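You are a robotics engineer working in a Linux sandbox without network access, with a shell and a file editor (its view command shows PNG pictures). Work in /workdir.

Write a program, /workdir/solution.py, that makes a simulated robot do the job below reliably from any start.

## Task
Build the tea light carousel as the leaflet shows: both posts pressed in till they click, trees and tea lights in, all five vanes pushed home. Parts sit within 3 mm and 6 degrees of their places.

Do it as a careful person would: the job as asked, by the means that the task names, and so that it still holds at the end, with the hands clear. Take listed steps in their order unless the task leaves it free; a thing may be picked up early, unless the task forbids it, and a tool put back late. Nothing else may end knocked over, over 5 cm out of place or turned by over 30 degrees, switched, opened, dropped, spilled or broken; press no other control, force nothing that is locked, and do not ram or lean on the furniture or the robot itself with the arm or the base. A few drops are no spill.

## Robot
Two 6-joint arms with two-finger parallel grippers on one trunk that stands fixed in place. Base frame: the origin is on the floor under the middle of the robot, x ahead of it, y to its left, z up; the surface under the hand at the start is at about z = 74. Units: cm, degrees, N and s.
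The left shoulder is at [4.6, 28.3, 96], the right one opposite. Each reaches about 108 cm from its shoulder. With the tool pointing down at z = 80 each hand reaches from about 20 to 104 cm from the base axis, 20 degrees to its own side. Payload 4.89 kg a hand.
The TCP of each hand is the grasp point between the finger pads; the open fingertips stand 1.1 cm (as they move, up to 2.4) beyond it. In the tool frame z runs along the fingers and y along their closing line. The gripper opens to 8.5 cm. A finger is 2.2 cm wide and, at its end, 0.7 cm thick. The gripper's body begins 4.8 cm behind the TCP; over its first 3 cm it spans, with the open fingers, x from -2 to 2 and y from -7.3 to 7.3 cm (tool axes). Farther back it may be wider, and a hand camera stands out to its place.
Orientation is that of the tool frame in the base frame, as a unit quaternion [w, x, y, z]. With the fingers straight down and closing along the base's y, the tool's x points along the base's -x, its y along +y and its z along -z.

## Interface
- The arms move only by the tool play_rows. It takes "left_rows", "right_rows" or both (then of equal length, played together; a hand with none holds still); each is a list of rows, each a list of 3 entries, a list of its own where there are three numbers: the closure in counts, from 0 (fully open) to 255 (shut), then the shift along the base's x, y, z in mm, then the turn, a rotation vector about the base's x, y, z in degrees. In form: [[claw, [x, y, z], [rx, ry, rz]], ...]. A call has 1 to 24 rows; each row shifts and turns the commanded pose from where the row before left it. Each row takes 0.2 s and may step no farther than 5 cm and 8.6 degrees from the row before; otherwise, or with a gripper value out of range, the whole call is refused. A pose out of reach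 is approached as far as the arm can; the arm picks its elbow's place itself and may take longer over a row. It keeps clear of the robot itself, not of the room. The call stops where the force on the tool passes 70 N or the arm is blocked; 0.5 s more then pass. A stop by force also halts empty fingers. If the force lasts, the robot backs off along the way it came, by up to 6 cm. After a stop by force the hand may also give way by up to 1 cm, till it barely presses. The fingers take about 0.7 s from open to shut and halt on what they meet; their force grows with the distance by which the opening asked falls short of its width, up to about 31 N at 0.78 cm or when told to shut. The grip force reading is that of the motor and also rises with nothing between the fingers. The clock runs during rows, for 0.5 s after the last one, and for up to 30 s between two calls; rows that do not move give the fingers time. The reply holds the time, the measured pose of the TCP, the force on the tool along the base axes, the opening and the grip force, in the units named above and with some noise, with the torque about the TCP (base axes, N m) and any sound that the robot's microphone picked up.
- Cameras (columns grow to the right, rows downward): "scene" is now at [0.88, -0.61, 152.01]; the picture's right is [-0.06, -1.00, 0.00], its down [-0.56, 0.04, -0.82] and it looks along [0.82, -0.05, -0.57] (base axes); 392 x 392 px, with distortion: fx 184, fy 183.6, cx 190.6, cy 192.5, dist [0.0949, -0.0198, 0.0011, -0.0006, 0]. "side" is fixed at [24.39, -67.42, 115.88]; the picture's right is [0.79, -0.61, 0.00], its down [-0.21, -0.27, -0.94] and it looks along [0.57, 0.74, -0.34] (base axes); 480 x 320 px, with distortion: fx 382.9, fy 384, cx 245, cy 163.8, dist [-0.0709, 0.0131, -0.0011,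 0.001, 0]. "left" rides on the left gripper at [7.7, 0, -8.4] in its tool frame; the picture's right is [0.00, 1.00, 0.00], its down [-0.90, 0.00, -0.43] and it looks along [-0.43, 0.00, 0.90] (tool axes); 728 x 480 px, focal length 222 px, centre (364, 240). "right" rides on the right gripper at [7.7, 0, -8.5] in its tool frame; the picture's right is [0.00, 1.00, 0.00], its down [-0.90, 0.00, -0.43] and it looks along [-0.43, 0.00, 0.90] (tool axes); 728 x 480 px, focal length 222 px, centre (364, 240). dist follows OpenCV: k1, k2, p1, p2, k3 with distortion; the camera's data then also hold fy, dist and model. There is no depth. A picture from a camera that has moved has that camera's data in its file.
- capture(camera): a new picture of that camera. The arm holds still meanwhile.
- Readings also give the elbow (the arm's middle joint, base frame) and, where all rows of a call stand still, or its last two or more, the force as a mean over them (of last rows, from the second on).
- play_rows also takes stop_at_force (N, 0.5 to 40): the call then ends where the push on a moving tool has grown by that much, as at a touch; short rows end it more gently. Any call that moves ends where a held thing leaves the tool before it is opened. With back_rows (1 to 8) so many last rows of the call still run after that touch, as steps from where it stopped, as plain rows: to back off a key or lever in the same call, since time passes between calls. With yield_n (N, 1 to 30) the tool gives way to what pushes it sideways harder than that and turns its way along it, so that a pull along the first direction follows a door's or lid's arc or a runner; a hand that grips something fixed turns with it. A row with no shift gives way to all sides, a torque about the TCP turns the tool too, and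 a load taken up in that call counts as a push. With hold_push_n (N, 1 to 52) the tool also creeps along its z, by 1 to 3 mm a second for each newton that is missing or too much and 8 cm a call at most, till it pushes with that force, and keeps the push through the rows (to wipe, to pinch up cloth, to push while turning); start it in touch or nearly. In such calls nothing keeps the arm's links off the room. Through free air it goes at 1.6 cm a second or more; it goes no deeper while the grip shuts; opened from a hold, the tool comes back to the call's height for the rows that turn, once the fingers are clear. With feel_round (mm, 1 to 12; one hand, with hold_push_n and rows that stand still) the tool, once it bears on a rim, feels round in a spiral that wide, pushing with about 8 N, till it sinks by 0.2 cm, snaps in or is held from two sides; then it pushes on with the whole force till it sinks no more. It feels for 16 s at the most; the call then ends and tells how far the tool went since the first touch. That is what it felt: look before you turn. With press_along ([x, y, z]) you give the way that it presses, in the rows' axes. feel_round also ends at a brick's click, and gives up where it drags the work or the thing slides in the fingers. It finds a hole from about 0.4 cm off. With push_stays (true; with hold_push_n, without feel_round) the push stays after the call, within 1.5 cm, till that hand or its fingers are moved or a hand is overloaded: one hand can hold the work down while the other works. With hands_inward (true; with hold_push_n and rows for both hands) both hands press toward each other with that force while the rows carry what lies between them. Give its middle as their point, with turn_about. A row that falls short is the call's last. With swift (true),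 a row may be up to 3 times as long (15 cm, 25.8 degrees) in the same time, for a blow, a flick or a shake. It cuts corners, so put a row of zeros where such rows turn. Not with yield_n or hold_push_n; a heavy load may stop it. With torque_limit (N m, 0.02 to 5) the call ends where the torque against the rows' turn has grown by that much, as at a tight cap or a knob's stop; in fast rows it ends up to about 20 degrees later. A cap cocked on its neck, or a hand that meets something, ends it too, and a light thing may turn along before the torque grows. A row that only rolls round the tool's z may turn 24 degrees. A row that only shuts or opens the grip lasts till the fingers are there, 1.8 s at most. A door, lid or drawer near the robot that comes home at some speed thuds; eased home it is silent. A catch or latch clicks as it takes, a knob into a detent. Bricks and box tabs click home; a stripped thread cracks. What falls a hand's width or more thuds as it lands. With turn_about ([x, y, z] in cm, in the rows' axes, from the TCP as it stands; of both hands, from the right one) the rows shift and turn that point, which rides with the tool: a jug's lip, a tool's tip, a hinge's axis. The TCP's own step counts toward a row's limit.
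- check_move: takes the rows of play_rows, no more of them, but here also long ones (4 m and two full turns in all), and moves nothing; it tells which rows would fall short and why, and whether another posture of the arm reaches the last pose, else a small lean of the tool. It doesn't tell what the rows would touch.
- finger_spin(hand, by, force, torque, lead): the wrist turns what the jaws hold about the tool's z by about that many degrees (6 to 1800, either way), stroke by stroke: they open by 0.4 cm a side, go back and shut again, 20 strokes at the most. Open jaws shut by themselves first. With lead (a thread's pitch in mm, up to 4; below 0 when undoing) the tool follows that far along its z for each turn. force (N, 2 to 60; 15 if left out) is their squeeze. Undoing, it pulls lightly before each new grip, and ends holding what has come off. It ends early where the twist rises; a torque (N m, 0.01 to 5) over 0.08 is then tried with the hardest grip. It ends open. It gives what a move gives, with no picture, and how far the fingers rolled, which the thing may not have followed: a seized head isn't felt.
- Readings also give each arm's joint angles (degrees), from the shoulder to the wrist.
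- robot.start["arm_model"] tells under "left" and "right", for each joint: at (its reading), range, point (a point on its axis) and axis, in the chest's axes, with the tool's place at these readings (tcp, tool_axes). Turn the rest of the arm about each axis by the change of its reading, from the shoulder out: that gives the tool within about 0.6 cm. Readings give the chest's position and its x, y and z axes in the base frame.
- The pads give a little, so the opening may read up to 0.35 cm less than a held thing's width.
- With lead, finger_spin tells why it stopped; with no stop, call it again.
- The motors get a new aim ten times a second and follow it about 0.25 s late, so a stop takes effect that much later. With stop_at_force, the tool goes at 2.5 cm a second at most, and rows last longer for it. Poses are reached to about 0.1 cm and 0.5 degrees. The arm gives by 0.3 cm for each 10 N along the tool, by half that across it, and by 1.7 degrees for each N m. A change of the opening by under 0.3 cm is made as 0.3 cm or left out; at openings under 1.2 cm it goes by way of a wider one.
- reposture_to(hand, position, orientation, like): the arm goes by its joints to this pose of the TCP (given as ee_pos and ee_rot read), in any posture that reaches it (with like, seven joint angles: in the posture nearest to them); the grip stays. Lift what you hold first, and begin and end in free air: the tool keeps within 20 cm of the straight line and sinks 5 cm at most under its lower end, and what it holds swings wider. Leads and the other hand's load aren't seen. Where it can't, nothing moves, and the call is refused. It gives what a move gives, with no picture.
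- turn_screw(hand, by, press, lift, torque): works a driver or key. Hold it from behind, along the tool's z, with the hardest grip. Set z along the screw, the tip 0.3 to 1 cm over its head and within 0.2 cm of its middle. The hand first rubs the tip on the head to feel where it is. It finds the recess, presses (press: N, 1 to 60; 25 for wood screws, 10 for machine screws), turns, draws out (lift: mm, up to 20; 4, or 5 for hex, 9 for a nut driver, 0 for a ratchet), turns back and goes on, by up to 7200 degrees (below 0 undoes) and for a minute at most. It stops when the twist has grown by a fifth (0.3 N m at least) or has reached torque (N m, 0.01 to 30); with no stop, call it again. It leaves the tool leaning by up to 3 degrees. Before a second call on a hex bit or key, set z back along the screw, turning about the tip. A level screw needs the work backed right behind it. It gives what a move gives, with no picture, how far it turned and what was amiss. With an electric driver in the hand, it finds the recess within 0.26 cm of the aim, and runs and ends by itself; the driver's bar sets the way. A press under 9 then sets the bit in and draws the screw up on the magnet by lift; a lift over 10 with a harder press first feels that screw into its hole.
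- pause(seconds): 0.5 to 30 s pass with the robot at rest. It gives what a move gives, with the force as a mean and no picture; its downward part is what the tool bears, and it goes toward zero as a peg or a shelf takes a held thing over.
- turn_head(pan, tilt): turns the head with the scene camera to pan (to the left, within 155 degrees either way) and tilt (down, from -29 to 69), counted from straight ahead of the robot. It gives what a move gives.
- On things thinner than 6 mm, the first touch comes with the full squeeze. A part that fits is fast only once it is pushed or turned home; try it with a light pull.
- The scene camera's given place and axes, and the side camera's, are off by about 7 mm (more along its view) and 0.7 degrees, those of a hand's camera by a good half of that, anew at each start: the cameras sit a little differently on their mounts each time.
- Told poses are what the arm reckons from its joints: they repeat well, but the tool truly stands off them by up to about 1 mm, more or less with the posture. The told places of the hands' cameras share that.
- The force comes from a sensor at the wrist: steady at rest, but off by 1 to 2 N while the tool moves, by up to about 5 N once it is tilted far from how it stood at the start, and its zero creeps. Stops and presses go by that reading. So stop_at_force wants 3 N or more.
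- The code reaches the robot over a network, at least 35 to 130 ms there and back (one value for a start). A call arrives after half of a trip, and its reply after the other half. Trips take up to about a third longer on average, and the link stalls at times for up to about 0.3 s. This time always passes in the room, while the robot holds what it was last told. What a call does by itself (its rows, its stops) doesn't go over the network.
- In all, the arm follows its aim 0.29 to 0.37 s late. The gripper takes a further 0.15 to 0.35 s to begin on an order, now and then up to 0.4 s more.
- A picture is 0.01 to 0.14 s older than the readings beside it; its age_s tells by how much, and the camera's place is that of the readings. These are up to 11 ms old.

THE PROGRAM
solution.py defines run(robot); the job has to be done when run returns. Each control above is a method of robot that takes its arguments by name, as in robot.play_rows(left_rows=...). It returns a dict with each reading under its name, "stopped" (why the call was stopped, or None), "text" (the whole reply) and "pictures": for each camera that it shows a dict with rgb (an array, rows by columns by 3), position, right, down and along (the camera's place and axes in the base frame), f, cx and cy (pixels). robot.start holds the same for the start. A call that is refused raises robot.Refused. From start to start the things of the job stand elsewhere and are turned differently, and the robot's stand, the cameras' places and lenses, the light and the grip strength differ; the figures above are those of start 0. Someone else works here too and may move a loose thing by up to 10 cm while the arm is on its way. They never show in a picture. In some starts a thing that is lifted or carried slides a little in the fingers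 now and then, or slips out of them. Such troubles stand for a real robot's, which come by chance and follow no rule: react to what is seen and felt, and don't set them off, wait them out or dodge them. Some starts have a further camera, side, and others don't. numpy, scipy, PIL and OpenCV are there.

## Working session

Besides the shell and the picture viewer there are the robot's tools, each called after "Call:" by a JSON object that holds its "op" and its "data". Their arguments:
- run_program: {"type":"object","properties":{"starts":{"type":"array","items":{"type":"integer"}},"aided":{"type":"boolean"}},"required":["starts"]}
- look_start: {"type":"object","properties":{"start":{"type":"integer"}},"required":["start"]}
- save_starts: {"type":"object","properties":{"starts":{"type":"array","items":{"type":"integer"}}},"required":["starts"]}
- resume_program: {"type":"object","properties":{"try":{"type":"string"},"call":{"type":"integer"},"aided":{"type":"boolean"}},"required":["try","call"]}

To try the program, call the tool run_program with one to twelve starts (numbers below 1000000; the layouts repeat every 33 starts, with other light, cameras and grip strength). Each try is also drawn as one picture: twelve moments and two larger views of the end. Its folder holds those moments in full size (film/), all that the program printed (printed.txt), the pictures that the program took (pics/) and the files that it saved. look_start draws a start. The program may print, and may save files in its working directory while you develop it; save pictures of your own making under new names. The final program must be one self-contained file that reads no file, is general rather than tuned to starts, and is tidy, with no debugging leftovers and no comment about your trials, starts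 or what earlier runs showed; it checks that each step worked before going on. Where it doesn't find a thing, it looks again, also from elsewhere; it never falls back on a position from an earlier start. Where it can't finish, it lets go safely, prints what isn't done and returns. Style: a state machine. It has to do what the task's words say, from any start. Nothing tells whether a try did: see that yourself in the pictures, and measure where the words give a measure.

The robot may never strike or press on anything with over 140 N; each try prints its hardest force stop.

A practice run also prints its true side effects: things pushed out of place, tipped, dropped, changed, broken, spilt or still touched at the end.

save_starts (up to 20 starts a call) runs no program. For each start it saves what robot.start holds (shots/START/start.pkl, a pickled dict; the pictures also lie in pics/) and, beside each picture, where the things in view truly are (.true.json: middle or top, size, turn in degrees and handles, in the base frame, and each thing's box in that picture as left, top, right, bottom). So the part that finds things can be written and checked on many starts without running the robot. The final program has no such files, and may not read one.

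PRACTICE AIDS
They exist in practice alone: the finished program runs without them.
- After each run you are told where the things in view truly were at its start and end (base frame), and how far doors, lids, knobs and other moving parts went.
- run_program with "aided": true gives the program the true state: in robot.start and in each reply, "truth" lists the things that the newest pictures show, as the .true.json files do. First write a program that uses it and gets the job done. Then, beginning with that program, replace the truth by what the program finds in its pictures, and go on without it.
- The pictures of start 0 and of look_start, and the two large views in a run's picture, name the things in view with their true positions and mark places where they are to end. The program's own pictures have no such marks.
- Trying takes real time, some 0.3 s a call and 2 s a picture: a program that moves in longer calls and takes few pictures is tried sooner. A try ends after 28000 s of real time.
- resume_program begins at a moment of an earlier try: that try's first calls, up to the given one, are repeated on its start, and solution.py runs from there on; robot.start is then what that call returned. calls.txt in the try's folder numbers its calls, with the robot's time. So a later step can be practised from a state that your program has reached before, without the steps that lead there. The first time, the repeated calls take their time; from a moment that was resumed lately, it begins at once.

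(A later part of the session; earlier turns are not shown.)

```bash
cd /workdir/src; cat c_view.py d_find.py
```

```text
# --------------------------------------------------------------------------- pictures and fitting

MOUNT = frame(turn([0, -25.5, 0]) @ turn([0, 0, 90]), (7.68, -0.01, -8.39))
MAT_COLOUR = np.log([90.0, 120.0, 165.0])


def log_colours(rgb):
    return np.log(cv2.GaussianBlur(rgb.astype(np.float32), (0, 0), 0.7) + 6)


def bluish(logs):
    return (logs[..., 2] - logs[..., 0] > 0.3) & (logs[..., 2] - logs[..., 1] > 0.08)


class Eye:
    """What is known about one hand's camera: its pose in the tool frame and its colour cast."""

    def __init__(self):
        self.mount = MOUNT.copy()
        self.cast = np.zeros(3)

    def balance(self, views):
        """Takes the colour cast from the blue mat."""
        logs = np.concatenate([log_colours(view.rgb)[::3, ::3] for view in views])
        mat = logs[bluish(logs) & (logs[..., 2] > 4.3)]
        if len(mat) > 500:
            self.cast = np.median(mat, 0) - MAT_COLOUR


class View:
    """One picture of a hand camera."""

    def __init__(self, picture, eye, width):
        axes = np.column_stack([picture[axis] for axis in ("right", "down", "along")])
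        camera = frame(Rotation.from_matrix(axes).as_matrix(), picture["position"])
        self.eye, self.tool, self.width = eye, camera @ inverse(MOUNT), width
        self.f, self.centre = picture["f"], np.array([picture["cx"], picture["cy"]]) - 0.5
        self.rgb = picture["rgb"].astype(np.float32)

    @cached_property
    def paints(self):
        """Each pixel's colour class."""
        red, green, blue = np.moveaxis(log_colours(self.rgb) - self.eye.cast, -1, 0)
        a, b = red - green, blue - green
        rules = {BLUE: (b - a > 0.36) & (b > 0.14),
                 GREEN: (a < -0.17) & (b < -0.04),
                 RED: (a > 0.22) & (b > -0.35 * a),
                 YELLOW: (b < -0.3) & (b < -0.12 - 2.3 * a),
                 BROWN: (a > 0.11 - 0.5 * b) & (a > 0.13),
                 WOOD: (b - a < -0.055) & (green > 4.1),
                 WHITE: green > 4.9}
        paints = np.select(list(rules.values()), list(rules), DULL).astype(np.uint8)
        rows, columns = np.mgrid[0:paints.shape[0]:4, 0:paints.shape[1]:4] + 1.5
        far = self.pose[:3, 3] + 30 * self.rays(np.column_stack([columns.ravel(), rows.ravel()]))
        hidden = ~self.shows(far).reshape(rows.shape)
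        paints[np.kron(hidden, np.ones((4, 4), bool))[:paints.shape[0], :paints.shape[1]]] = UNSEEN
        return paints

    @property
    def pose(self):
        return self.tool @ self.eye.mount

    def project(self, points):
        local = carry(inverse(self.pose), points)
        return self.centre + self.f * local[..., :2] / np.maximum(local[..., 2:], 1e-3)

    def rays(self, pixels):
        flat = (np.asarray(pixels, float) - self.centre) / self.f
        return unit(np.concatenate([flat, np.ones_like(flat[..., :1])], -1) @ self.pose[:3, :3].T)

    def at_height(self, pixels, z):
        rays, origin = self.rays(pixels), self.pose[:3, 3]
        return origin + rays * ((z - origin[2]) / np.minimum(rays[..., 2:], -1e-3))

    def frames(self, pixels, border=3):
        size = np.array(self.rgb.shape[1::-1])
        return np.all((pixels >= border) & (pixels < size - border), -1)

    def shows(self, points):
        """Which points lie in the picture and are not behind the fingers."""
        hidden = behind_gripper(self.eye.mount[:3, 3], carry(inverse(self.tool), points), self.width)
        return self.frames(self.project(points)) & ~hidden

    def colours(self, pixels):
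        pixels = pixels.astype(np.float32)
        return cv2.remap(self.rgb, pixels[..., 0], pixels[..., 1], cv2.INTER_CUBIC, borderMode=cv2.BORDER_REPLICATE)


class Match:
    """The picture's edges that lie across the edges of a posed shape."""

    def __init__(self, shape, pose, view, span, others=()):
        self.view = view
        points, tangents, outward, kinds = shape.seen_from(carry(inverse(pose), view.pose[:3, 3]))
        world = carry(pose, points)
        pixels = view.project(world)
        along = view.project(carry(pose, points + 0.01 * tangents)) - pixels
        keep = view.shows(world) & (np.linalg.norm(along, axis=1) > 0.02)
        for other in others:
            keep[keep] = ~other.hides(view.pose[:3, 3], world[keep])
        self.points, self.kinds, pixels, along = points[keep], kinds[keep], pixels[keep], unit(along[keep])
        self.count = len(pixels)
        if not self.count:
            return
        across = along[:, ::-1] * [1, -1]
        out = view.project(carry(pose, self.points + 0.01 * outward[keep])) - pixels
        self.across = across * np.where(np.sum(across * out, 1) < 0, -1, 1)[:, None]
        self.pixels = pixels
        offsets = np.arange(-round(2 * span) - 5, round(2 * span) + 6) * 0.5
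        line = pixels[:, None] + offsets[None, :, None] * self.across[:, None]
        profile = np.maximum(sum(view.colours(line + s * along[:, None]) for s in (-0.8, 0.0, 0.8)) / 3, 0)
        slope = np.linalg.norm(ndimage.gaussian_filter1d(profile, 1.0, axis=1, order=1), axis=2)
        before, here, after = slope[:, 4:-6], slope[:, 5:-5], slope[:, 6:-4]
        peak = (here > before) & (here >= after)
        self.offsets = offsets[5:-5] + 0.25 * (before - after) / np.minimum(before - 2 * here + after, -1e-6) * peak
        inner, outer = (profile[:, :-10] + profile[:, 2:-8]) / 2, (profile[:, 8:-2] + profile[:, 10:]) / 2
        light_in, light_out = inner.sum(2) + 40, outer.sum(2) + 40
        tint = np.linalg.norm((inner + 13) / light_in[..., None] - (outer + 13) / light_out[..., None], axis=2)
        step = np.log(light_out / light_in)
        kind = self.kinds[:, None]
        strength = np.where(kind == HOLE, 1.6 * np.maximum(-step, 0) + 2 * tint * (step < 0),
                            6 * tint + np.where(kind == CREASE, 1.2, 0.5) * np.abs(step))
        sharp = np.clip(here / (0.1 * np.linalg.norm(outer - inner, axis=2) + 1), 0, 1) ** 2
        self.strength = peak * sharp * np.tanh(strength) ** 2 * view.frames(line[:, 5:-5], 1)

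    def residuals(self, pose, sigma):
        """For each sample: how far its likeliest edge lies, the weight of that, and the sample in camera axes."""
        world = carry(pose, self.points)
        gaps = self.offsets - np.sum((self.view.project(world) - self.pixels) * self.across, 1)[:, None]
        likely = self.strength * np.exp(-0.5 * (gaps / sigma) ** 2)
        best = likely.argmax(1)[:, None]
        weight = np.take_along_axis(likely, best, 1)[:, 0]
        local = carry(inverse(self.view.pose), world)
        slope = np.column_stack([self.across, -np.sum(self.across * local[:, :2], 1) / local[:, 2]])
        return np.take_along_axis(gaps, best, 1)[:, 0], weight / (weight + 0.08), local, slope * self.view.f / local[:, 2:]


class Thing:
    """A shape at a pose."""

    def __init__(self, kind, pose):
        self.kind, self.pose, self.shape = kind, pose, SHAPES[kind]
        low = (self.shape.blocks[:, :3] - self.shape.blocks[:, 3:6] - self.shape.blocks[:, 6:] * [1, 1, 0]).min(0)
        high = (self.shape.blocks[:, :3] + self.shape.blocks[:, 3:6] + self.shape.blocks[:, 6:] * [1, 1, 0]).max(0)
        self.centre, self.half = (low + high) / 2, (high - low) / 2

    @property
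    def middle(self):
        return carry(self.pose, self.centre)

    @property
    def tilt(self):
        return angle_between(self.pose[:3, 2], UP)

    def clearance(self, points, radii=0.0, cap=4.0):
        """Distance of balls from this thing, up to cap."""
        local = carry(inverse(self.pose), points)
        radii = np.broadcast_to(radii, local.shape[:-1])
        near = (np.abs(local - self.centre) - self.half).max(-1) < cap + radii
        gaps = np.full(near.shape, cap)
        gaps[near] = np.minimum(self.shape.distance(local[near]) - radii[near], cap)
        return gaps

    def hides(self, eye, points):
        """Which points this thing hides from eye."""
        sight = unit(eye - points)
        radius = np.linalg.norm(self.half)
        depth = np.sum((self.middle - points) * sight, 1)
        hidden = (np.linalg.norm(self.middle - points - depth[:, None] * sight, axis=1) < radius) & (depth > -radius)
        steps = np.maximum(depth[hidden, None] + np.arange(-radius, radius, 0.2), 0.15)
        rays = points[hidden, None] + steps[..., None] * sight[hidden, None]
        hidden[hidden] = (self.clearance(rays, cap=0.2) < 0.02).any(1)
        return hidden


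class Group:
    """Things that are fitted as one shape; their poses are given in the group's frame."""

    def __init__(self, members):
        self.members = members

    def seen_from(self, eye):
        found = []
        for thing in self.members:
            points, tangents, outward, kinds = thing.shape.seen_from(carry(inverse(thing.pose), eye))
            points, R = carry(thing.pose, points), thing.pose[:3, :3]
            keep = np.ones(len(points), bool)
            for other in self.members:
                if other is not thing:
                    keep[keep] = ~other.hides(eye, points[keep])
            found.append((points[keep], tangents[keep] @ R.T, outward[keep] @ R.T, kinds[keep]))
        return [np.concatenate(column) for column in zip(*found)]


FINE = (2.0, 1.3, 0.9, 0.7)
WIDE = (6.0, 4.0, 3.0) + FINE
PIXEL_NOISE = 1.5


def nudged(pose, step):
    """The pose shifted by step[:3] and turned about its origin by step[3:]."""
    return frame(turn(step[3:6]) @ pose[:3, :3], pose[:3, 3] + step[:3])


def leeway(shift, tilt, spin=None, axes=None):
    """How far a pose may be off, in cm and degrees along the given axes, as an information matrix."""
    sigmas = np.concatenate([np.broadcast_to(shift, 3), np.broadcast_to(tilt, 2), [np.max(tilt) if spin is None else spin]])
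    both = np.kron(np.eye(2), np.eye(3) if axes is None else axes[:3, :3])
    return both @ np.diag(sigmas ** -2.0) @ both.T


def equations(match, pose, sigma):
    """Weighted pixel gaps, and their slopes by the pose and by the camera's mount."""
    gaps, weights, local, slope = match.residuals(pose, sigma)
    root = np.sqrt(weights) / max(PIXEL_NOISE, sigma)
    world = slope @ match.view.pose[:3, :3].T
    by_pose = np.hstack([world, np.radians(np.cross(match.points @ pose[:3, :3].T, world))])
    by_mount = -np.hstack([slope, np.radians(np.cross(local, slope))])
    return gaps * root, by_pose * root[:, None], by_mount * root[:, None]


def fit(shape, guess, views, prior, sigmas=FINE, others=()):
    """The pose near guess at which the shape's edges best meet those in the views, and the share that does."""
    pose = guess
    for sigma in sigmas:
        matches = [m for m in (Match(shape, pose, view, 2.5 * sigma + 1, others) for view in views) if m.count]
        if not matches:
            return pose, 0.0
        for _ in range(3):
            off = np.concatenate([guess[:3, 3] - pose[:3, 3], turn_of(guess[:3, :3] @ pose[:3, :3].T)])
            normal, pull = prior.copy(), prior @ off
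            for match in matches:
                gaps, slopes, _ = equations(match, pose, sigma)
                normal += slopes.T @ slopes
                pull += slopes.T @ gaps
            pose = nudged(pose, np.linalg.solve(normal, pull))
    weights = np.concatenate([match.residuals(pose, 0.7)[1] for match in matches])
    return pose, float(weights.sum() / max(len(weights), 25))


def calibrate(eye, things, views):
    """Finds the camera's mount, together with the poses of level things, from views with different turns."""
    first, guesses = eye.mount.copy(), [thing.pose for thing in things]
    size = 6 * (len(things) + 1)
    for sigma in (7.0, 5.0, 4.0, 3.0, 2.0, 1.5, 1.0, 0.8):
        matches = [(i, Match(thing.shape, thing.pose, view, 2.5 * sigma + 1)) for i, thing in enumerate(things) for view in views]
        for _ in range(3):
            normal, pull = np.zeros((size, size)), np.zeros(size)
            back = inverse(eye.mount) @ first
            offs = [np.concatenate([back[:3, 3], turn_of(back[:3, :3])])]
            offs += [np.concatenate([g[:3, 3] - t.pose[:3, 3], turn_of(g[:3, :3] @ t.pose[:3, :3].T)]) for g, t in zip(guesses, things)]
            for k, off in enumerate(offs):
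                prior = leeway(1.0, 0.03, 3.0) if k else leeway(0.6, 0.6)
                normal[6 * k:6 * k + 6, 6 * k:6 * k + 6] = prior
                pull[6 * k:6 * k + 6] = prior @ off
            for i, match in matches:
                if match.count:
                    gaps, by_pose, by_mount = equations(match, things[i].pose, sigma)
                    slopes = np.zeros((len(gaps), size))
                    slopes[:, :6], slopes[:, 6 * i + 6:6 * i + 12] = by_mount, by_pose
                    normal += slopes.T @ slopes
                    pull += slopes.T @ gaps
            step = np.linalg.solve(normal, pull).reshape(-1, 6)
            eye.mount = eye.mount @ frame(turn(step[0, 3:]), step[0, :3])
            for thing, change in zip(things, step[1:]):
                thing.pose = nudged(thing.pose, change)
    return min(np.mean(match.residuals(things[0].pose, 0.7)[1]) if match.count else 0.0 for i, match in matches if i == 0)



# --------------------------------------------------------------------------- finding things

def circle(radius, z, count, at=(0.0, 0.0)):
    phi = np.linspace(0, 2 * np.pi, count, endpoint=False)
    return [(at[0] + radius * np.cos(a), at[1] + radius * np.sin(a), z) for a in phi]


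def lattice(xs, ys, zs):
    return [(x, y, z) for x in xs for y in ys for z in zs]


def leanings(tilts, step):
    """Turns that lean an upright thing by each tilt toward all sides, about step degrees apart."""
    return [turn([0, 0, yaw]) @ turn([0, tilt, 0]) for tilt in tilts
            for yaw in np.linspace(0, 360, max(1, round(360 / step * np.sin(np.radians(tilt)))), endpoint=False)]


def attitudes(yaws, pitches, rolls):
    return [turn([0, 0, yaw]) @ turn([0, pitch, 0]) @ turn([roll, 0, 0]) for yaw in yaws for pitch in pitches for roll in rolls]


class Pattern:
    """How a part shows in colour: groups of points on it and beside it, and the ways in which it may lie."""

    def __init__(self, anchor, turns, on, beside):
        self.anchor, self.turns, self.key = np.array(anchor, float), np.array(turns), on[0][0]
        groups = [(c, p, 1 / len(on)) for c, p in on] + [(c, p, -0.8 / len(beside)) for c, p in beside]
        self.points = np.vstack([points for _, points, _ in groups])
        self.colours = np.concatenate([[colour] * len(points) for colour, points, _ in groups])
        self.weights = np.concatenate([[share / len(points)] * len(points) for _, points, share in groups])
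        self.coloured = self.points[self.weights > 0]


PATTERNS = {
    "base": Pattern((0, 0, 0.6), attitudes(range(0, 180, 4), [0], [0]),
                    [(YELLOW, circle(0.5, 0.6, 4) + circle(1.5, 0.2, 8, (CUP_SPAN, 0)) + circle(1.5, 0.2, 8, (-CUP_SPAN, 0))),
                     (WOOD, circle(3.0, 0, 8) + circle(2.8, 0, 8, (0, 5.5)) + circle(2.8, 0, 8, (0, -5.5)))],
                    [(WOOD, circle(10.0, 0, 20)), (YELLOW, circle(2.7, 0.2, 8, (CUP_SPAN, 0)) + circle(2.7, 0.2, 8, (-CUP_SPAN, 0)))]),
    "turntable": Pattern((2.0, 0, 0.6), attitudes(range(0, 360, 90), [-12, 0, 12], [-12, 0, 12]),
                         [(WHITE, circle(2.0, 0.6, 6) + circle(3.7, 0.6, 14))],
                         [(WHITE, circle(4.8, 0.6, 16) + circle(0.6, 2.0, 4))]),
    "tree": Pattern((0, 0, 2.0), leanings([0, 20, 40, 60, 80, 98], 12),
                    [(GREEN, circle(0.7, 1.1, 6) + circle(0.4, 2.2, 4) + lattice([0], [0], [1.0, 3.0, 3.6, 4.2]))],
                    [(GREEN, circle(1.6, 1.2, 6) + circle(1.3, 2.9, 6) + circle(0.9, 4.3, 6) + circle(0.7, 0.1, 6))]),
    "light": Pattern((0, 0, 1.5), leanings([0, 14, 28], 14),
                     [(YELLOW, circle(0.7, 1.5, 4) + circle(1.4, 1.5, 10))], [(YELLOW, circle(2.3, 1.5, 12))]),
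    "post": Pattern((0, 0, 6.7), leanings([0, 6, 14, 25, 40, 55, 65, 73, 81, 89], 7),
                    [(RED, lattice([0], [0], np.linspace(1.6, 11.8, 12)))],
                    [(RED, [p for z in (3, 6.7, 10.4) for p in circle(1.3, z, 4)] + lattice([0], [0], [0.2, 0.7, 12.7, 13.2]))]),
    "spindle": Pattern((0, 0, 7.5), leanings([0, 5, 11, 20, 35, 50, 62, 70, 77, 84, 90], 6),
                       [(WOOD, lattice([0], [0], np.linspace(0.6, 14.6, 12)))],
                       [(WOOD, [p for z in (2.5, 7.5, 12.5) for p in circle(1.1, z, 4)] + lattice([0], [0], [-0.9, -0.5, 15.5, 15.9]))]),
    "bridge": Pattern((3.6, 0, 0.7), attitudes(range(0, 180, 5), [-14, -7, 0, 7, 14], [-22, 0, 22]),
                      [(WOOD, lattice([-8.2, -5.5, -3.5, -1.5, 1.5, 3.5, 5.5, 8.2], [-0.85, 0.85], [0.7]))],
                      [(WOOD, lattice([-7, -3.5, 0, 3.5, 7], [-1.9, 1.9], [0.9]) + lattice([-9.3, 9.3], [-0.8, 0, 0.8], [0.9]))]),
    "hub": Pattern((0, 0, 1.7), leanings([0, 14, 28], 14),
                   [(WOOD, circle(1.0, 1.7, 4) + circle(2.1, 1.7, 10))],
                   [(WOOD, circle(3.2, 1.8, 14) + circle(2.1, 3.0, 6))]),
    "vane": Pattern((7.4, 0, 0), attitudes(range(0, 360, 10), [-30, -15, 0, 15, 30], [-30, 0, 30]),
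                    [(RED, lattice([7.0, 7.8], [-1.3, 0, 1.3], [0])),
                     (WOOD, lattice([4.5, 6.0], [-1.3, 1.3], [0]) + lattice([2.2], [-0.8, 0.8], [0]) + [(0.6, 0, 0)])],
                    [(RED, lattice([6.0, 8.8], [-1.2, 1.2], [0]) + lattice([7.4], [-2.4, 2.4], [0])),
                     (WOOD, lattice([3.0, 5.5], [-2.3, 2.3], [0]) + lattice([0.6], [-1.2, 1.2], [0]))]),
}


class Votes:
    """For each cell of a box of space: the share of the views within some distance that see each colour there."""

    STEP = 0.4

    def __init__(self, views, low, high, within):
        self.low = np.asarray(low, float)
        x, y, z = np.ix_(*(np.arange(a, b, self.STEP, dtype=np.float32) for a, b in zip(low, high)))
        counts = np.zeros((UNSEEN, x.size, y.size, z.size), np.uint8)
        for view in views:
            u, v, w = ((row[0] * x + row[3]) + row[1] * y + row[2] * z for row in inverse(view.pose)[:3].astype(np.float32))
            near = (u * u + v * v + w * w < within ** 2) & (w > 1)
            scale = np.float32(view.f) / np.maximum(w, 1)
            u, v = (scale * a + np.float32(c) for a, c in zip((u, v), view.centre))
            paints = cv2.remap(view.paints, u.reshape(x.size, -1), v.reshape(x.size, -1), cv2.INTER_NEAREST, borderValue=UNSEEN)
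            paints = np.where(near, paints.reshape(w.shape), UNSEEN)
            for colour in range(UNSEEN):
                counts[colour] += paints == colour
        self.seen = counts.sum(0, dtype=np.uint8)
        self.shares = counts / np.maximum(self.seen, 2).astype(np.float32)

    def places(self, cells):
        return self.low + self.STEP * np.stack(np.unravel_index(cells, self.seen.shape), -1)

    def level(self, z):
        """The shares of the layer of cells at height z."""
        return self.shares[..., int(round((z - self.low[2]) / self.STEP))]

    def search(self, kind):
        """Yields poses for the places that match the kind's pattern, the best first."""
        pattern, shares = PATTERNS[kind], self.shares.ravel()
        strides = np.array(self.seen.strides) // self.seen.itemsize
        cells = np.flatnonzero(self.shares[pattern.key] > 0.55)
        best, which = np.zeros(len(cells)), np.zeros(len(cells), int)
        gate = np.flatnonzero(pattern.weights > 0)[[0, -1]]
        for index, R in enumerate(pattern.turns):
            offsets = np.round((pattern.points - pattern.anchor) @ R.T / self.STEP).astype(int) @ strides
            offsets += pattern.colours * self.seen.size
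            hopeful = np.flatnonzero(shares.take(cells[:, None] + offsets[gate], mode="clip").sum(1) > 0.7)
            scores = shares.take(cells[hopeful, None] + offsets, mode="clip") @ pattern.weights
            better = scores > best[hopeful]
            best[hopeful[better]], which[hopeful[better]] = scores[better], index
        turns = pattern.turns[which]
        origins = self.places(cells) - turns @ pattern.anchor
        middles = origins + turns @ pattern.coloured.mean(0)
        while best.max(initial=0) > 0.25:
            i = best.argmax()
            yield frame(turns[i], origins[i])
            best[np.linalg.norm(middles - middles[i], axis=1) < 1.9] = 0


LYING_TILT = {"tree": 99.0, "post": 90.0, "spindle": 90.0}
SLID = [frame(None, z * UP) for z in (0, -1, 1, -2, 2)]
LOOKALIKES = {"turntable": [yawed(spin) for spin in range(0, 180, 20)], "hub": [yawed(spin) for spin in range(0, 72, 12)],
              "post": SLID + [frame(turn([180, 0, 0]), POST_LENGTH * UP)], "spindle": SLID}
RECOGNISED, CERTAIN = 0.45, 0.62


def likely_poses(kind, pose):
    """The pose itself, and those that the part's colours can be mistaken for."""
    middle, axis = PATTERNS[kind].coloured.mean(0), pose[:3, 2]
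    tilt = angle_between(axis, UP)
    axes = [UP] if tilt > 4 else []
    if kind in LYING_TILT and tilt > 15:
        axes += [turn([0, 0, heading(axis) + side]) @ turn([0, LYING_TILT[kind], 0]) @ UP for side in (0, -25, 25, 180)]
    turns = [swing(axis, other) @ pose[:3, :3] for other in axes]
    return [pose] + [frame(R, carry(pose, middle) - R @ middle) for R in turns]


def best_fit(shape, guesses, views, prior, sigmas, others):
    return max((fit(shape, guess, views, prior, sigmas, others) for guess in guesses), key=lambda result: result[1])


def settle(kind, rough, views, others):
    """Fits a roughly known part to the views; gives its pose and the share of its edges that are seen there."""
    pose, support = best_fit(SHAPES[kind], likely_poses(kind, rough), views, leeway(0.7, 12.0), WIDE, others)
    if kind in LOOKALIKES and support > 0.3:
        guesses = [pose @ change for change in LOOKALIKES[kind]]
        return best_fit(SHAPES[kind], guesses, views, leeway((0.1, 0.1, 0.5), 2.0, 10.0, pose), WIDE[2:], others)
    return pose, support
```

```bash
cd /workdir/src; cat e_room.py f_arm.py
```

```text
# --------------------------------------------------------------------------- the room

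TABLE_HEIGHT = 74.0
SIDE_ROOM = 68.0           # the arms stay within this distance of the board's middle, sideways
FAR = 4.0                  # gaps wider than this are all alike


def disc(radius):
    size = 2 * round(radius / Votes.STEP) + 1
    return cv2.getStructuringElement(cv2.MORPH_ELLIPSE, (size, size))


def tidied(mask, close, clear):
    """The mask with its gaps filled and its specks removed, up to the given radii."""
    mask = cv2.morphologyEx(mask.astype(np.uint8), cv2.MORPH_CLOSE, disc(close))
    return cv2.morphologyEx(mask, cv2.MORPH_OPEN, disc(clear)) > 0


class Room:
    """Where the table, the board, the kit's parts and the clutter round them are."""

    def __init__(self):
        self.table, self.table_edge = TABLE_HEIGHT, 0.0
        self.board = None
        self.parts = []
        self.clutter, self.clutter_corner = np.full((1, 1, 1), np.inf), np.zeros(3)

    @property
    def mat(self):
        return self.table + MAT_RISE

    def others(self, *parts):
        return [part for part in self.parts if part not in parts]

    def find_board(self, views):
        """Looks for a blue rectangle of the mat's size; tells whether there is one."""
        votes = Votes(views, (35, -90, self.mat), (125, 90, self.mat + 0.1), within=80.0)
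        labels, count = ndimage.label(tidied(votes.level(self.mat)[BLUE] > 0.45, 1.2, 0.8))
        for label in range(1, count + 1):
            corners = cv2.boxPoints(cv2.minAreaRect(np.argwhere(labels == label).astype(np.float32))) * Votes.STEP
            short, long = sorted((corners[1] - corners[0], corners[2] - corners[1]), key=np.linalg.norm)
            if np.all(np.abs(np.linalg.norm([short, long], axis=1) - 2 * MAT_HALF) < 4.0):
                self.board = Thing("board", yawed(wrap(heading(long) - 90, 180), votes.low + [*corners.mean(0), 0]))
                return True
        return False

    def votes_round_board(self, views, height, within):
        middle = self.board.pose[:3, 3]
        return Votes(views, middle - [28, 58, MAT_RISE], middle + [32, 58, height], within)

    def map_clutter(self, views):
        """Notes the table's near edge, the racks on the board and the bulky things beside it."""
        votes = self.votes_round_board(views, 3.0, 75.0)
        shape = votes.seen.shape
        ground = votes.places(np.arange(votes.seen.size).reshape(shape)[..., 0])
        local = carry(inverse(self.board.pose), ground)[..., :2]
        on_board = np.all(np.abs(local) < MAT_HALF + BOARD_RIM, -1)
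        before = (np.abs(local[..., 1]) < MAT_HALF[1]) & (local[..., 0] < 0) & ~on_board
        bare = votes.level(self.table)[DULL] > 0.6
        rows = np.flatnonzero(before.sum(1) > 50)
        rows = rows[(bare & before).sum(1)[rows] > 0.45 * before.sum(1)[rows]]
        self.table_edge = min(ground[rows, 0, 0].min(initial=np.inf), ground[on_board, 0].min()) - 0.5
        racks = tidied(votes.level(self.mat + RACK_RISE - 0.3)[BROWN] > 0.45, 1.2, 0.8) & on_board
        plain = np.maximum(*(votes.level(z)[[BLUE, DULL]].sum(0) for z in (self.table + 0.4, self.table + 2.4)))
        beside = ~on_board & (ground[..., 0] > self.table_edge + 8) & (votes.seen[..., 2] >= 3)
        heaps = tidied((plain < 0.25) & beside, 1.2, 2.8)
        heaps = ndimage.distance_transform_edt(ndimage.binary_fill_holes(heaps)) * Votes.STEP
        tops = np.where(heaps > 0, self.table + 2 + 2.5 * heaps, np.where(racks, self.mat + RACK_RISE, 0))
        solid = votes.low[2] + Votes.STEP * np.arange(80) < tops[..., None]
        self.clutter = ndimage.distance_transform_edt(~solid, Votes.STEP).astype(np.float32) - Votes.STEP / 2
        self.clutter_corner = votes.low

    def clutter_distance(self, points):
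        cells = np.moveaxis((points - self.clutter_corner) / Votes.STEP, -1, 0)
        return ndimage.map_coordinates(self.clutter, cells, order=1, mode="constant", cval=99.0)

    def gaps(self, points, radii, skip=()):
        """How far sets of balls with centres (..., n, 3) stay from each obstacle, as an array (obstacle, ...)."""
        ahead, above = self.table_edge - points[..., 0], points[..., 2] - self.table
        table = np.hypot(np.maximum(ahead, 0), np.maximum(above, 0)) + np.minimum(np.maximum(ahead, above), 0)
        gaps = [table - radii, self.clutter_distance(points) - radii]
        if self.board:
            gaps.append(SIDE_ROOM - np.abs(points[..., 1] - self.board.pose[1, 3]) - radii)
            gaps += [thing.clearance(points, radii, FAR) for thing in [self.board] + self.others(*skip)]
        return np.minimum([gap.min(-1) for gap in gaps], FAR)

    def could_hold(self, part):
        """Whether a part can really be where it seems to be: at rest, and not in the place of something else."""
        balls = part.shape.balls
        centres = carry(part.pose, balls[:, :3])
        bottom = np.min(centres[:, 2] - balls[:, 3]) - self.table
        local = carry(inverse(self.board.pose), centres)
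        on_rim = (np.abs(np.max(np.abs(local[:, :2]) - MAT_HALF, 1) - BOARD_RIM / 2) < 1.0) & (local[:, 2] < 0.9)
        if not -1.0 < bottom < 5.5 or part.middle[0] < self.table_edge - 1 or on_rim.mean() > 0.8:
            return False
        if self.clutter_distance(part.middle[None])[0] < -0.15:
            return False
        return not any(np.mean(other.clearance(centres, balls[:, 3]) < -0.55) > 0.25
                       or np.linalg.norm(other.middle - part.middle) < 1.2 for other in self.parts)

    def identify(self, kind, count, votes, views):
        """Adds up to count parts of a kind, those that both colours and edges speak for, and gives them."""
        found, doubtful = [], []

        def accept(part):
            if len(found) < count and self.could_hold(part):
                found.append(part)
                self.parts.append(part)

        for pose in votes.search(kind):
            if len(found) == count or len(doubtful) > 14:
                break
            if self.could_hold(Thing(kind, pose)):
                near = sorted(views, key=lambda view: np.linalg.norm(view.pose[:3, 3] - pose[:3, 3]))[:4]
                pose, support = settle(kind, pose, near, self.parts)
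                if support > CERTAIN:
                    accept(Thing(kind, pose))
                else:
                    doubtful.append((support, Thing(kind, pose)))
        for support, part in sorted(doubtful, key=lambda candidate: -candidate[0]):
            if support > RECOGNISED:
                accept(part)
        return found


# --------------------------------------------------------------------------- the arm

FULL_WIDTH = 8.5
LINK_RADIUS = 5.2
ROUTE_GAP = 1.6            # wanted between the arm and anything else, away from a route's ends
ROUTE_HEIGHT = 8.0         # wanted between the TCP and the mat, away from a route's ends
PARK = np.array([44.0, 44.0, 104.0])


class Setback(Exception):
    """A step went wrong in a way that calls for a fresh look."""


class Dropped(Setback):
    """The part has left the fingers."""


class Arm:
    """One arm: its moves, its fingers and its camera."""

    def __init__(self, robot, hand, room):
        self.robot, self.hand, self.room = robot, hand, room
        self.side = 1 if hand == "left" else -1
        self.kinematics = Kinematics(robot.start, hand)
        self.eye = Eye()
        self.reading = robot.start
        self.aim = self.pose
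        self.claw = 0
        self.held = None
        self.in_hand = None
        self.clicked = False

    @property
    def pose(self):
        w, x, y, z = self.reading[self.hand + "_ee_rot"]
        return frame(Rotation.from_quat([x, y, z, w]).as_matrix(), self.reading[self.hand + "_ee_pos"])

    @property
    def width(self):
        return self.reading[self.hand + "_width"]

    @property
    def force(self):
        return np.array(self.reading.get(self.hand + "_mean force", self.reading[self.hand + "_force"]))

    def play(self, poses, still=0, touch=None):
        """Plays a row for each pose. Tells whether the tool got there without the touch that was looked out for."""
        poses = list(poses)
        poses += [poses[-1] if poses else self.aim] * still
        options = {"stop_at_force": touch} if touch else {}
        for first in range(0, len(poses), 24):
            chain = [self.aim] + poses[first:first + 24]
            rows = [[self.claw, (10 * (B[:3, 3] - A[:3, 3])).tolist(), turn_of(B[:3, :3] @ A[:3, :3].T).tolist()]
                    for A, B in zip(chain, chain[1:])]
            self.reading = self.robot.play_rows(**{self.hand + "_rows": rows}, **options)
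            self.aim = chain[-1]
            self.clicked |= any(row.startswith("heard") and ("snap" in row or "click" in row) for row in self.reading["text"].splitlines())
            stopped = self.reading["stopped"]
            if stopped or apart(self.aim, self.pose)[0] > 2.5:
                way = unit(chain[-1][:3, 3] - chain[0][:3, 3])
                self.aim = shifted(self.aim, way * (way @ (self.pose - self.aim)[:3, 3])) if touch else self.pose
            if self.held and ("left the tool" in (stopped or "") or self.width < HOLDS[self.held.kind].width - 0.65):
                raise Dropped(f"the {self.held.kind} slipped out of the fingers")
            if stopped and not touch:
                raise Setback(stopped)
            if stopped:
                return False
        return True

    def arrive(self, poses):
        """Plays poses that end in free air, and makes sure that the tool stands at the last one."""
        for _ in range(3):
            self.play(poses, still=2)
            distance, angle = apart(poses[-1], self.pose)
            if distance < 0.14 and angle < 0.8:
                self.aim = blend(self.aim, self.pose, 0.3)
                return
            self.aim = self.pose
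            poses = line(self.aim, poses[-1], 1.0)
        if distance > 0.5 or angle > 2.5:
            raise Setback("the arm did not get where it was sent")

    def slide(self, goal, step=1.0):
        self.arrive(line(self.aim, goal, step))

    def feel(self, goal, step, touch):
        """Moves straight toward goal; tells whether it got there without meeting anything."""
        return self.play(line(self.aim, goal, step), touch=touch)

    def probe(self, goal, step, resistance):
        """Like feel, but for a light resistance: the force is weighed at rest after each step."""
        way, rest = unit((goal - self.aim)[:3, 3]), self.force
        for pose in line(self.aim, goal, step):
            self.play([pose], still=2)
            if (rest - self.force) @ way > resistance:
                return False
        return True

    def relax(self):
        """Stops pushing on what the tool bears on."""
        self.play(line(self.aim, self.pose, 0.5))

    def set_fingers(self, width):
        self.claw = int(np.clip(round((FULL_WIDTH - width) * 30), 0, 255))

    def grip(self, width):
        self.set_fingers(width)
        self.play([], still=2)

    def picture(self):
        return View(self.robot.capture(camera=self.hand)["pictures"][self.hand], self.eye, self.width)

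    def judge(self, poses, width, skip=(), load=None):
        """For tool poses: the postures, the margin of reach, and the gap to each obstacle.

        load is a part's shape and its pose in the tool frame.
        """
        balls = gripper_balls(width)
        balls[:, 3] += np.where(balls[:, 2] < fingertip(width) - 3.5, 0.4, 0)
        if load:
            shape, in_hand = load
            balls = np.vstack([balls, np.column_stack([carry(in_hand, shape.balls[:, :3]), shape.balls[:, 3]])])
        q, reach = self.kinematics.solve(poses)
        joints = self.kinematics.place(q)[1]
        links = np.concatenate([joints, (joints[..., 1:, :] + joints[..., :-1, :]) / 2], -2)
        centres = np.concatenate([balls[:, :3] @ np.swapaxes(poses[..., :3, :3], -1, -2) + poses[..., None, :3, 3], links], -2)
        radii = np.concatenate([balls[:, 3], np.full(links.shape[-2], LINK_RADIUS)])
        other_hand = np.linalg.norm(centres[..., :2] - PARK[:2] * [1, -self.side], axis=-1) - radii - 16
        return q, np.minimum(reach, other_hand.min(-1)), self.room.gaps(centres, radii, skip)

    def leg(self, A, B):
        """Poses from A to B with the TCP on the straight line and the wrist's joints turning evenly."""
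        distance, angle = apart(A, B)
        (a, b), _ = self.kinematics.solve(np.array([A, B]))
        if angle < 20 and abs(a[5] - b[5]) < 120:
            return np.array(line(A, B, 1.0))
        shares = np.linspace(0, 1, 2 + int(max(distance, np.abs(b - a)[[0, 3, 4, 5]].sum() / 3.5)))[1:, None]
        poses = self.kinematics.place(a + shares * (b - a))[0]
        poses[:, :3, 3] = A[:3, 3] + shares * (B[:3, 3] - A[:3, 3])
        poses[-1] = B
        return poses

    def route(self, goal, width):
        """The shortest of some simple ways to goal that keeps clear of everything, as legs of poses with their gaps."""
        skip = (self.held,)
        load = self.held and (self.held.shape, self.in_hand)
        ends = np.array([self.aim, goal])
        _, end_reach, end_gaps = self.judge(ends, width, skip, load)
        end_gaps = np.minimum(0.7 * end_gaps, end_gaps - 0.1)
        gates = []
        for end in ends:
            home = unit((self.kinematics.shoulder - end[:3, 3]) * [1, 1, 0])
            offsets = [rise * UP + back * home for rise, back in
                       ((0, 0), (2, 0), (4, 0), (8, 0), (14, 0), (21, 0), (4, 4), (9, 7), (16, 10), (23, 12), (1, 8), (4, 16), (0, 24))]
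            gates.append([shifted(end, offset) for offset in offsets + [-6 * end[:3, 2], -12 * end[:3, 2]]])
        judged = {}

        def clear_leg(key, A, B):
            if key not in judged:
                poses = self.leg(A, B)
                _, reach, gaps = self.judge(poses, width, skip, load)
                away = np.linalg.norm(poses[:, None, :3, 3] - ends[:, :3, 3], axis=2)
                wanted = np.minimum((end_gaps[:, None] + 0.2 * away).min(2), ROUTE_GAP)
                lowest = np.minimum((ends[:, 2, 3] - 0.5 + 0.4 * away).min(1), self.room.mat + ROUTE_HEIGHT)
                good = np.all(gaps >= wanted) and np.all(poses[:, 2, 3] > lowest) and reach.min() > min(0.1, end_reach.min() - 0.1)
                judged[key] = (poses, gaps.min(0)) if good else None
            return judged[key]

        def length(pair):
            stops = np.array([ends[0], gates[0][pair[0]], gates[1][pair[1]], ends[1]])[:, :3, 3]
            return np.linalg.norm(np.diff(stops, axis=0), axis=1).sum()

        for i, j in sorted(np.ndindex(len(gates[0]), len(gates[1])), key=length):
            legs = [((i, None), ends[0], gates[0][i])] * (i > 0) + [((None, j), gates[1][j], ends[1])] * (j > 0)
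            legs.append(((i, j), gates[0][i], gates[1][j]))
            if all(clear_leg(*leg) for leg in legs):
                return [judged[key] for key in ((i, None), (i, j), (None, j)) if key in judged]
        return None

    def travel(self, goal):
        """Goes to goal by a clear route, slowly where it is close to something. Tells whether there is a route."""
        legs = self.route(goal, self.width if self.held else max(self.width, FULL_WIDTH - self.claw / 30))
        if not legs:
            return False
        rows, last = [], self.aim
        for poses, gaps in legs:
            steps = np.clip(1.3 * gaps, 1.0, 3.2 if self.held else 4.6)
            for pose, following, step in zip(poses, poses[1:], steps):
                distance, angle = apart(last, following)
                if distance > step or angle > 8.4:
                    rows += line(last, pose, 4.9, 8.5)
                    last = pose
            rows += line(last, poses[-1], 4.9, 8.5) + [poses[-1]]
            last = poses[-1]
        self.arrive(rows[:-1])
        return True

    def park(self):
        goal = frame(tool_turn(0, 10), PARK * [1, self.side, 1])
        self.set_fingers(FULL_WIDTH)
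        if apart(self.aim, goal)[0] > 1.0 and not self.travel(goal):
            raise Setback(f"the {self.hand} arm has no clear way back")

    def picture_from(self, poses):
        """A list with a picture from the first of these tool poses that can be reached, or an empty one."""
        _, reach, gaps = self.judge(np.array(poses), FULL_WIDTH)
        for pose in np.array(poses)[(reach > 0.5) & (gaps.min(0) > 2.2)]:
            if self.travel(pose):
                return [self.picture()]
        return []

    def look(self, spots, distance, count=2, skip=(), slant=38.0, rolling=False):
        """Pictures of some spots from about that distance and slant, each from another side."""
        middle = spots.mean(0)
        ahead = heading(middle - self.kinematics.shoulder)
        turns = np.array([tool_turn(ahead + yaw, pitch, roll) for yaw in range(-75, 76, 25)
                          for pitch in range(0, 61, 15) for roll in (0, -75, 75, -150, 150)])
        ranges = np.repeat(distance * np.array([1.0, 1.25, 1.6]), len(turns))
        turns = np.tile(turns, (3, 1, 1))
        sights = turns @ turn([0, -11, 0])[:, 2]
        eyes = middle - ranges[:, None] * sights
        poses = np.array([frame(R, eye - R @ MOUNT[:3, 3]) for R, eye in zip(turns, eyes)])
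        q, reach, gaps = self.judge(poses, FULL_WIDTH)
        lines = spots[:, None, None] + np.arange(1.0, 12.0, 0.8)[:, None] * unit(eyes - spots[:, None])[:, :, None]
        hidden = np.mean(self.room.gaps(lines, 0.0, skip).min(0) < 0.25, 0)
        cost = 3 * (ranges / distance - 1) + 5 * hidden + np.abs(np.degrees(np.arccos(-sights[:, 2])) - slant) / 30
        cost[(reach < 0.8) | (gaps.min(0) < 2.2)] = np.inf
        self.set_fingers(FULL_WIDTH)
        views = []
        for _ in range(count + 6):
            best = np.argmin(cost + np.abs(q - self.kinematics.solve(self.aim)[0]).sum(1) / 300)
            if len(views) == count or np.isinf(cost[best]):
                break
            if self.travel(poses[best]):
                if self.width < FULL_WIDTH - 0.3:
                    self.grip(FULL_WIDTH)
                views.append(self.picture())
                cost += 3 * np.exp(-np.degrees(np.arccos(np.clip(sights @ sights[best], -1, 1))) / 30)
                cost += 4 * rolling * np.exp(-np.abs(q[:, 5] - q[best, 5]) / 50)
            cost[best] = np.inf
        return views
```

```bash
cd /workdir/src; cat g_plan.py
```

```text
# --------------------------------------------------------------------------- grasps and seats

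SLACK = 1.1                # how much wider than the part the fingers open
APPROACH = 4.0             # the last stretch to a part, along the fingers
HOVER = 1.0                # how far before its seat a part is lined up
SIDE_PLAY = {"light": 0.2, "hub": 0.4, "vane": 0.3}


def from_above(pitch, low):
    """A grip on an upright part with the pads' lowest corner at height low, just before the axis."""
    before = np.interp(pitch, [0, 20, 45], [PAD_HALF, 0.4, 0.3])
    return from_aside(pitch, low, 2 * PAD_HALF * np.cos(np.radians(pitch)) - before, abs(pitch - 25) / 40)


def from_aside(pitch, low, beyond, cost):
    """A grip with the pads' lowest corner at height low and their other corner that far beyond the axis."""
    c, s = np.cos(np.radians(pitch)), np.sin(np.radians(pitch))
    return pitch, (beyond - PAD_HALF * c, 0, low + PAD_HALF * s), cost


def by_edges(pitch, depth, cost):
    """A grip on a vane's straight edges with the pads' lowest corner that far below its middle plane."""
    return pitch, (5.9, 0, PAD_HALF * abs(np.sin(np.radians(pitch))) - depth), cost


class Hold:
    """The grips that suit a kind of part, as tool poses (grip, side, 4, 4) in its frame.

    A grip is given as the tool's pitch, the place of the fingertips and a cost.
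    """

    def __init__(self, kind, width, sides, grips):
        self.width, self.spins = width, np.array([yawed(360 / sides * side) for side in range(sides)])
        balls = gripper_balls(width + SLACK)
        poses, costs = [], []
        for pitch, tip, cost in grips:
            for roll in (0, 180):
                R = tool_turn(0, pitch, roll)
                pose = frame(R, np.array(tip) - fingertip(width) * R[:, 2])
                if np.min(SHAPES[kind].distance(carry(pose, balls[:, :3])) - balls[:, 3]) > 0.2:
                    poses.append(pose)
                    costs.append(cost + roll / 180 * (5.0 if kind == "vane" else 0.7))
        self.poses, self.costs = self.spins @ np.array(poses)[:, None], np.array(costs)[:, None]


HOLDS = {kind: Hold(kind, *rest) for kind, *rest in [
    ("turntable", 2.15, 30, [from_above(pitch, DISC + 0.25) for pitch in (0, 15, 30, 45)]),
    ("tree", 2.2, 30, [from_above(pitch, TREE_PEG + 0.18) for pitch in (0, 15, 30, 45)]
     + [from_aside(pitch, low, beyond, 1.5 + 6 * (0.95 - beyond))
        for pitch, low in ((54, 0.42), (60, 0.46), (66, 0.5)) for beyond in (0.71, 0.79, 0.87, 0.95)]
     + [from_aside(pitch, 0.1, beyond, 3 * (0.75 - beyond)) for pitch in (75, 87, 99, 111) for beyond in (0.45, 0.75)]),
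    ("light", 3.8, 30, [from_above(pitch, 0.6) for pitch in (0, 15, 30, 45)]),
    ("post", 1.4, 30, [from_aside(pitch, low, beyond, abs(pitch - 45) / 30 + 1.5 * (1.5 - beyond))
                       for pitch in (30, 45, 60, 75, 90) for low in (6.5, 9.0) for beyond in (1.5, 0.65)]),
    ("bridge", 2.6, 2, [from_above(pitch, 0.15) for pitch in (0, 10, 20, 30, 40)]),
    ("spindle", 1.0, 30, [from_aside(pitch, 11.2, beyond, abs(pitch - 55) / 30 + 1.5 * (1.4 - beyond))
                          for pitch in (30, 42, 55, 68, 85) for beyond in (1.4, 0.44)]),
    ("hub", 5.2, 30, [from_above(pitch, 0.3) for pitch in (0, 15, 30, 45)]),
    ("vane", 3.6, 1, [by_edges(pitch, 0.55 + abs(pitch) / 150, abs(pitch - 6) / 12) for pitch in (-12, 0, 6, 12, 18, 24)]
     + [by_edges(0, 0.3, 2.0), by_edges(0, 0.12, 4.0)])]}


def kept_off(kind, grasps):
    """By how much the fingertips, landing on the turntable, keep a tree from going all the way in."""
    tips = grasps[..., 2, 3] + fingertip(HOLDS[kind].width) * grasps[..., 2, 2] - PAD_HALF * np.abs(grasps[..., 2, 0])
    return np.maximum(TREE_PEG - tips, 0) * (kind == "tree")


def backed(tool, by):
    """Tool poses drawn back along the fingers."""
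    return tool @ frame(None, (0, 0, -by))


def strain(arm, tools, width, skip, give=0.0):
    """How tight the worst of a series (step, ..., 4, 4) of tool poses is in reach and room; infinite where it fails."""
    cost = np.full(tools.shape[1:-2], np.inf)
    within = arm.kinematics.solve(tools)[1].min(0) > 0.3 - give
    if within.any():
        _, reach, gaps = arm.judge(tools[:, within], width, skip)
        tight = 3 * np.exp(-reach / 2) + np.exp(-gaps / 0.4).sum(0)
        cost[within] = np.where(gaps.min(0) > -0.05 - give, tight, np.inf).max(0)
    return cost


def delivery_strain(arm, part, grasps, seat, give=0.0):
    """The strain of taking a part to its seat with these grasps, letting go and drawing back."""
    width, short = HOLDS[part.kind].width, kept_off(part.kind, grasps) * (seat.depth > 0)
    grasps = shifted(grasps, (short + 0.1 * (short > 0))[..., None] * UP)
    tools = np.array([stop @ grasps for stop in seat.stops()])
    leaving = np.array([backed(tools[-1], by) for by in (0, APPROACH / 2, APPROACH)])
    cost = np.maximum(strain(arm, tools, width, [part], give), strain(arm, leaving, width + SLACK, [part], give))
    return np.where(short < 0.4 + give / 2, cost, np.inf)


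class Plan:
    """The best grasp by which an arm can take a part to a seat or, without one, just hold it."""

    def __init__(self, arm, part, seat=None):
        self.arm, self.part, self.seat, self.cost = arm, part, seat, np.inf
        hold = HOLDS[part.kind]
        ends = [part.pose] + [part.pose @ END_FOR_END] * (part.kind == "spindle" and part.tilt > 45)
        takings = [hold.costs + strain(arm, np.array([backed(pose @ hold.poses, by) for by in (0, APPROACH / 2, APPROACH)]),
                                       hold.width + SLACK, [part]) for pose in ends]
        if np.isinf(takings).all():
            return
        delivery = delivery_strain(arm, part, hold.poses, seat) if seat else np.zeros(hold.poses.shape[:2])
        last_roll = arm.kinematics.solve((seat.goal if seat else part.pose) @ hold.poses)[0][..., 5]
        for pose, taking in zip(ends, takings):
            first_roll = arm.kinematics.solve(pose @ hold.poses)[0][..., 5]
            for spin in range(0, len(hold.spins), len(hold.spins) // seat.symmetry) if seat else [0]:
                costs = taking + np.roll(delivery, -spin, 1) + np.abs(first_roll - np.roll(last_roll, -spin, 1)) / 200
                if costs.min() < self.cost:
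                    self.cost, self.pose = costs.min(), pose
                    self.grasp = hold.poses[np.unravel_index(costs.argmin(), costs.shape)]


def cheapest(plans):
    """The best of some plans, or None if none of them works."""
    best = min(plans, key=lambda plan: plan.cost, default=None)
    return best if best and np.isfinite(best.cost) else None


class Seat:
    """The place of one part in the frame of the part that bears it, and how deep it goes in there.

    A part in a tight seat is fitted to the pictures as one with its bearer.
    """

    def __init__(self, kind, bearer, place, depth, symmetry=30, tight=False):
        self.kind, self.bearer, self.place, self.depth = kind, bearer, place, depth
        self.symmetry, self.tight = symmetry, tight
        self.part, self.home = None, False
        self.borne = []
        if bearer:
            bearer.borne.append(self)

    @property
    def goal(self):
        return self.bearer.part.pose @ self.place

    @property
    def way_out(self):
        return self.goal[:3, 0 if self.kind == "vane" else 2]

    @property
    def bearing(self):
        """The heading at which the seat lies from its bearer's axis."""
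        return heading((self.goal - self.bearer.part.pose)[:3, 3])

    def drawn(self, by):
        return shifted(self.goal, by * self.way_out)

    def stops(self):
        return [self.drawn(by) for by in (self.depth + HOVER + 1.5, self.depth, 0)]

    def load(self):
        """The part in this seat with all that it bears."""
        return [self.part] + [part for seat in self.borne if seat.part for part in seat.load()]

    def body(self):
        return [self.part] + [seat.part for seat in self.borne if seat.part and seat.tight]

    def move(self, pose):
        change = pose @ inverse(self.part.pose)
        for part in self.load():
            part.pose = change @ part.pose

    def misfit(self, pose):
        """By how many cm and degrees a part at this pose is off the seat."""
        middle = Thing(self.kind, pose).centre
        off = carry(pose, middle) - carry(self.goal, middle)
        along = off @ self.way_out
        across = np.linalg.norm(off - along * self.way_out) - SIDE_PLAY.get(self.kind, 0.1)
        return max(abs(along), across), angle_between(pose[:3, 2], self.goal[:3, 2])


class RestingPlace:
    """A free spot on the mat where a part can be put down, to be taken up again in a better way."""

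    depth, way_out, bearer, part = 0.0, UP, None, None

    def __init__(self, part, spot, yaw):
        lying = part.kind in ("post", "spindle") or (part.kind == "tree" and part.tilt > 45)
        R = turn([0, 0, yaw]) @ turn([0, LYING_TILT[part.kind] if lying else 0, 0])
        balls = part.shape.balls
        height = 0.75 if part.kind == "vane" else -np.min(balls[:, :3] @ R[2] - balls[:, 3])
        self.goal = frame(R, spot - R @ part.centre * [1, 1, 0] + height * UP)
        self.kind, self.symmetry = part.kind, len(HOLDS[part.kind].spins)

    def drawn(self, by):
        return shifted(self.goal, by * UP)

    def stops(self):
        return [self.drawn(by) for by in (HOVER + 1.5, 0.1)]


def resting_places(room, part):
    """Resting places for a part at a few roomy spots, nearest the robot's middle first."""
    grid = lattice(*(np.arange(3 - half, half - 2.9, 2.0) for half in MAT_HALF), [0.0])
    spots = carry(room.board.pose, grid)
    room_round = np.min([room.clutter_distance(spots + 0.5 * UP)]
                        + [other.clearance(spots + 0.5 * UP, cap=20.0) for other in room.others(part)], 0)
    spare = room_round - np.linalg.norm(part.half)
    score = np.where(spare > 0.8, np.minimum(spare, 5.0) - np.linalg.norm(spots[:, :2], axis=1) / 10, -np.inf)
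    for _ in range(5):
        if np.isfinite(score.max()):
            spot = spots[score.argmax()]
            score[np.linalg.norm(spots - spot, axis=1) < 7] = -np.inf
            flat = part.kind == "vane"
            for yaw in (180, 150, 210, 120, 240) if part.kind in LYING_TILT else (0,) if flat else (90,):
                yield RestingPlace(part, spot, yaw)


def leaflet():
    """The seats in the leaflet's order, from the base up."""
    base = Seat("base", None, None, 0)
    turntable = Seat("turntable", base, yawed(90, BEARING_TOP * UP), PIN, symmetry=2)
    trees = [Seat("tree", turntable, frame(None, (x, 0, DISC - TREE_PEG)), TREE_PEG, tight=True) for x in (-TREE_SPAN, TREE_SPAN)]
    lights = [Seat("light", base, frame(None, (x, 0, 0)), CUP_RIM) for x in (-CUP_SPAN, CUP_SPAN)]
    posts = [Seat("post", base, frame(None, (0, y, -POST_PEG)), POST_PEG, tight=True) for y in (-POST_SPAN, POST_SPAN)]
    bridge_height = POST_SHOULDER - POST_PEG
    bridge = Seat("bridge", base, yawed(90, bridge_height * UP), POST_PEG, symmetry=2, tight=True)
    spindle = Seat("spindle", base, frame(None, SPINDLE_FOOT * UP), bridge_height + BRIDGE_THICKNESS - SPINDLE_FOOT)
    hub = Seat("hub", spindle, frame(None, (SPINDLE_LENGTH - HUB_BORE) * UP), HUB_BORE)
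    vanes = [Seat("vane", hub, slot_frame(i) @ frame(None, (-TAB, 0, 0)), TAB, symmetry=1, tight=True) for i in range(5)]
    return [base, turntable, *trees, *lights, *posts, bridge, spindle, hub, *vanes]
```

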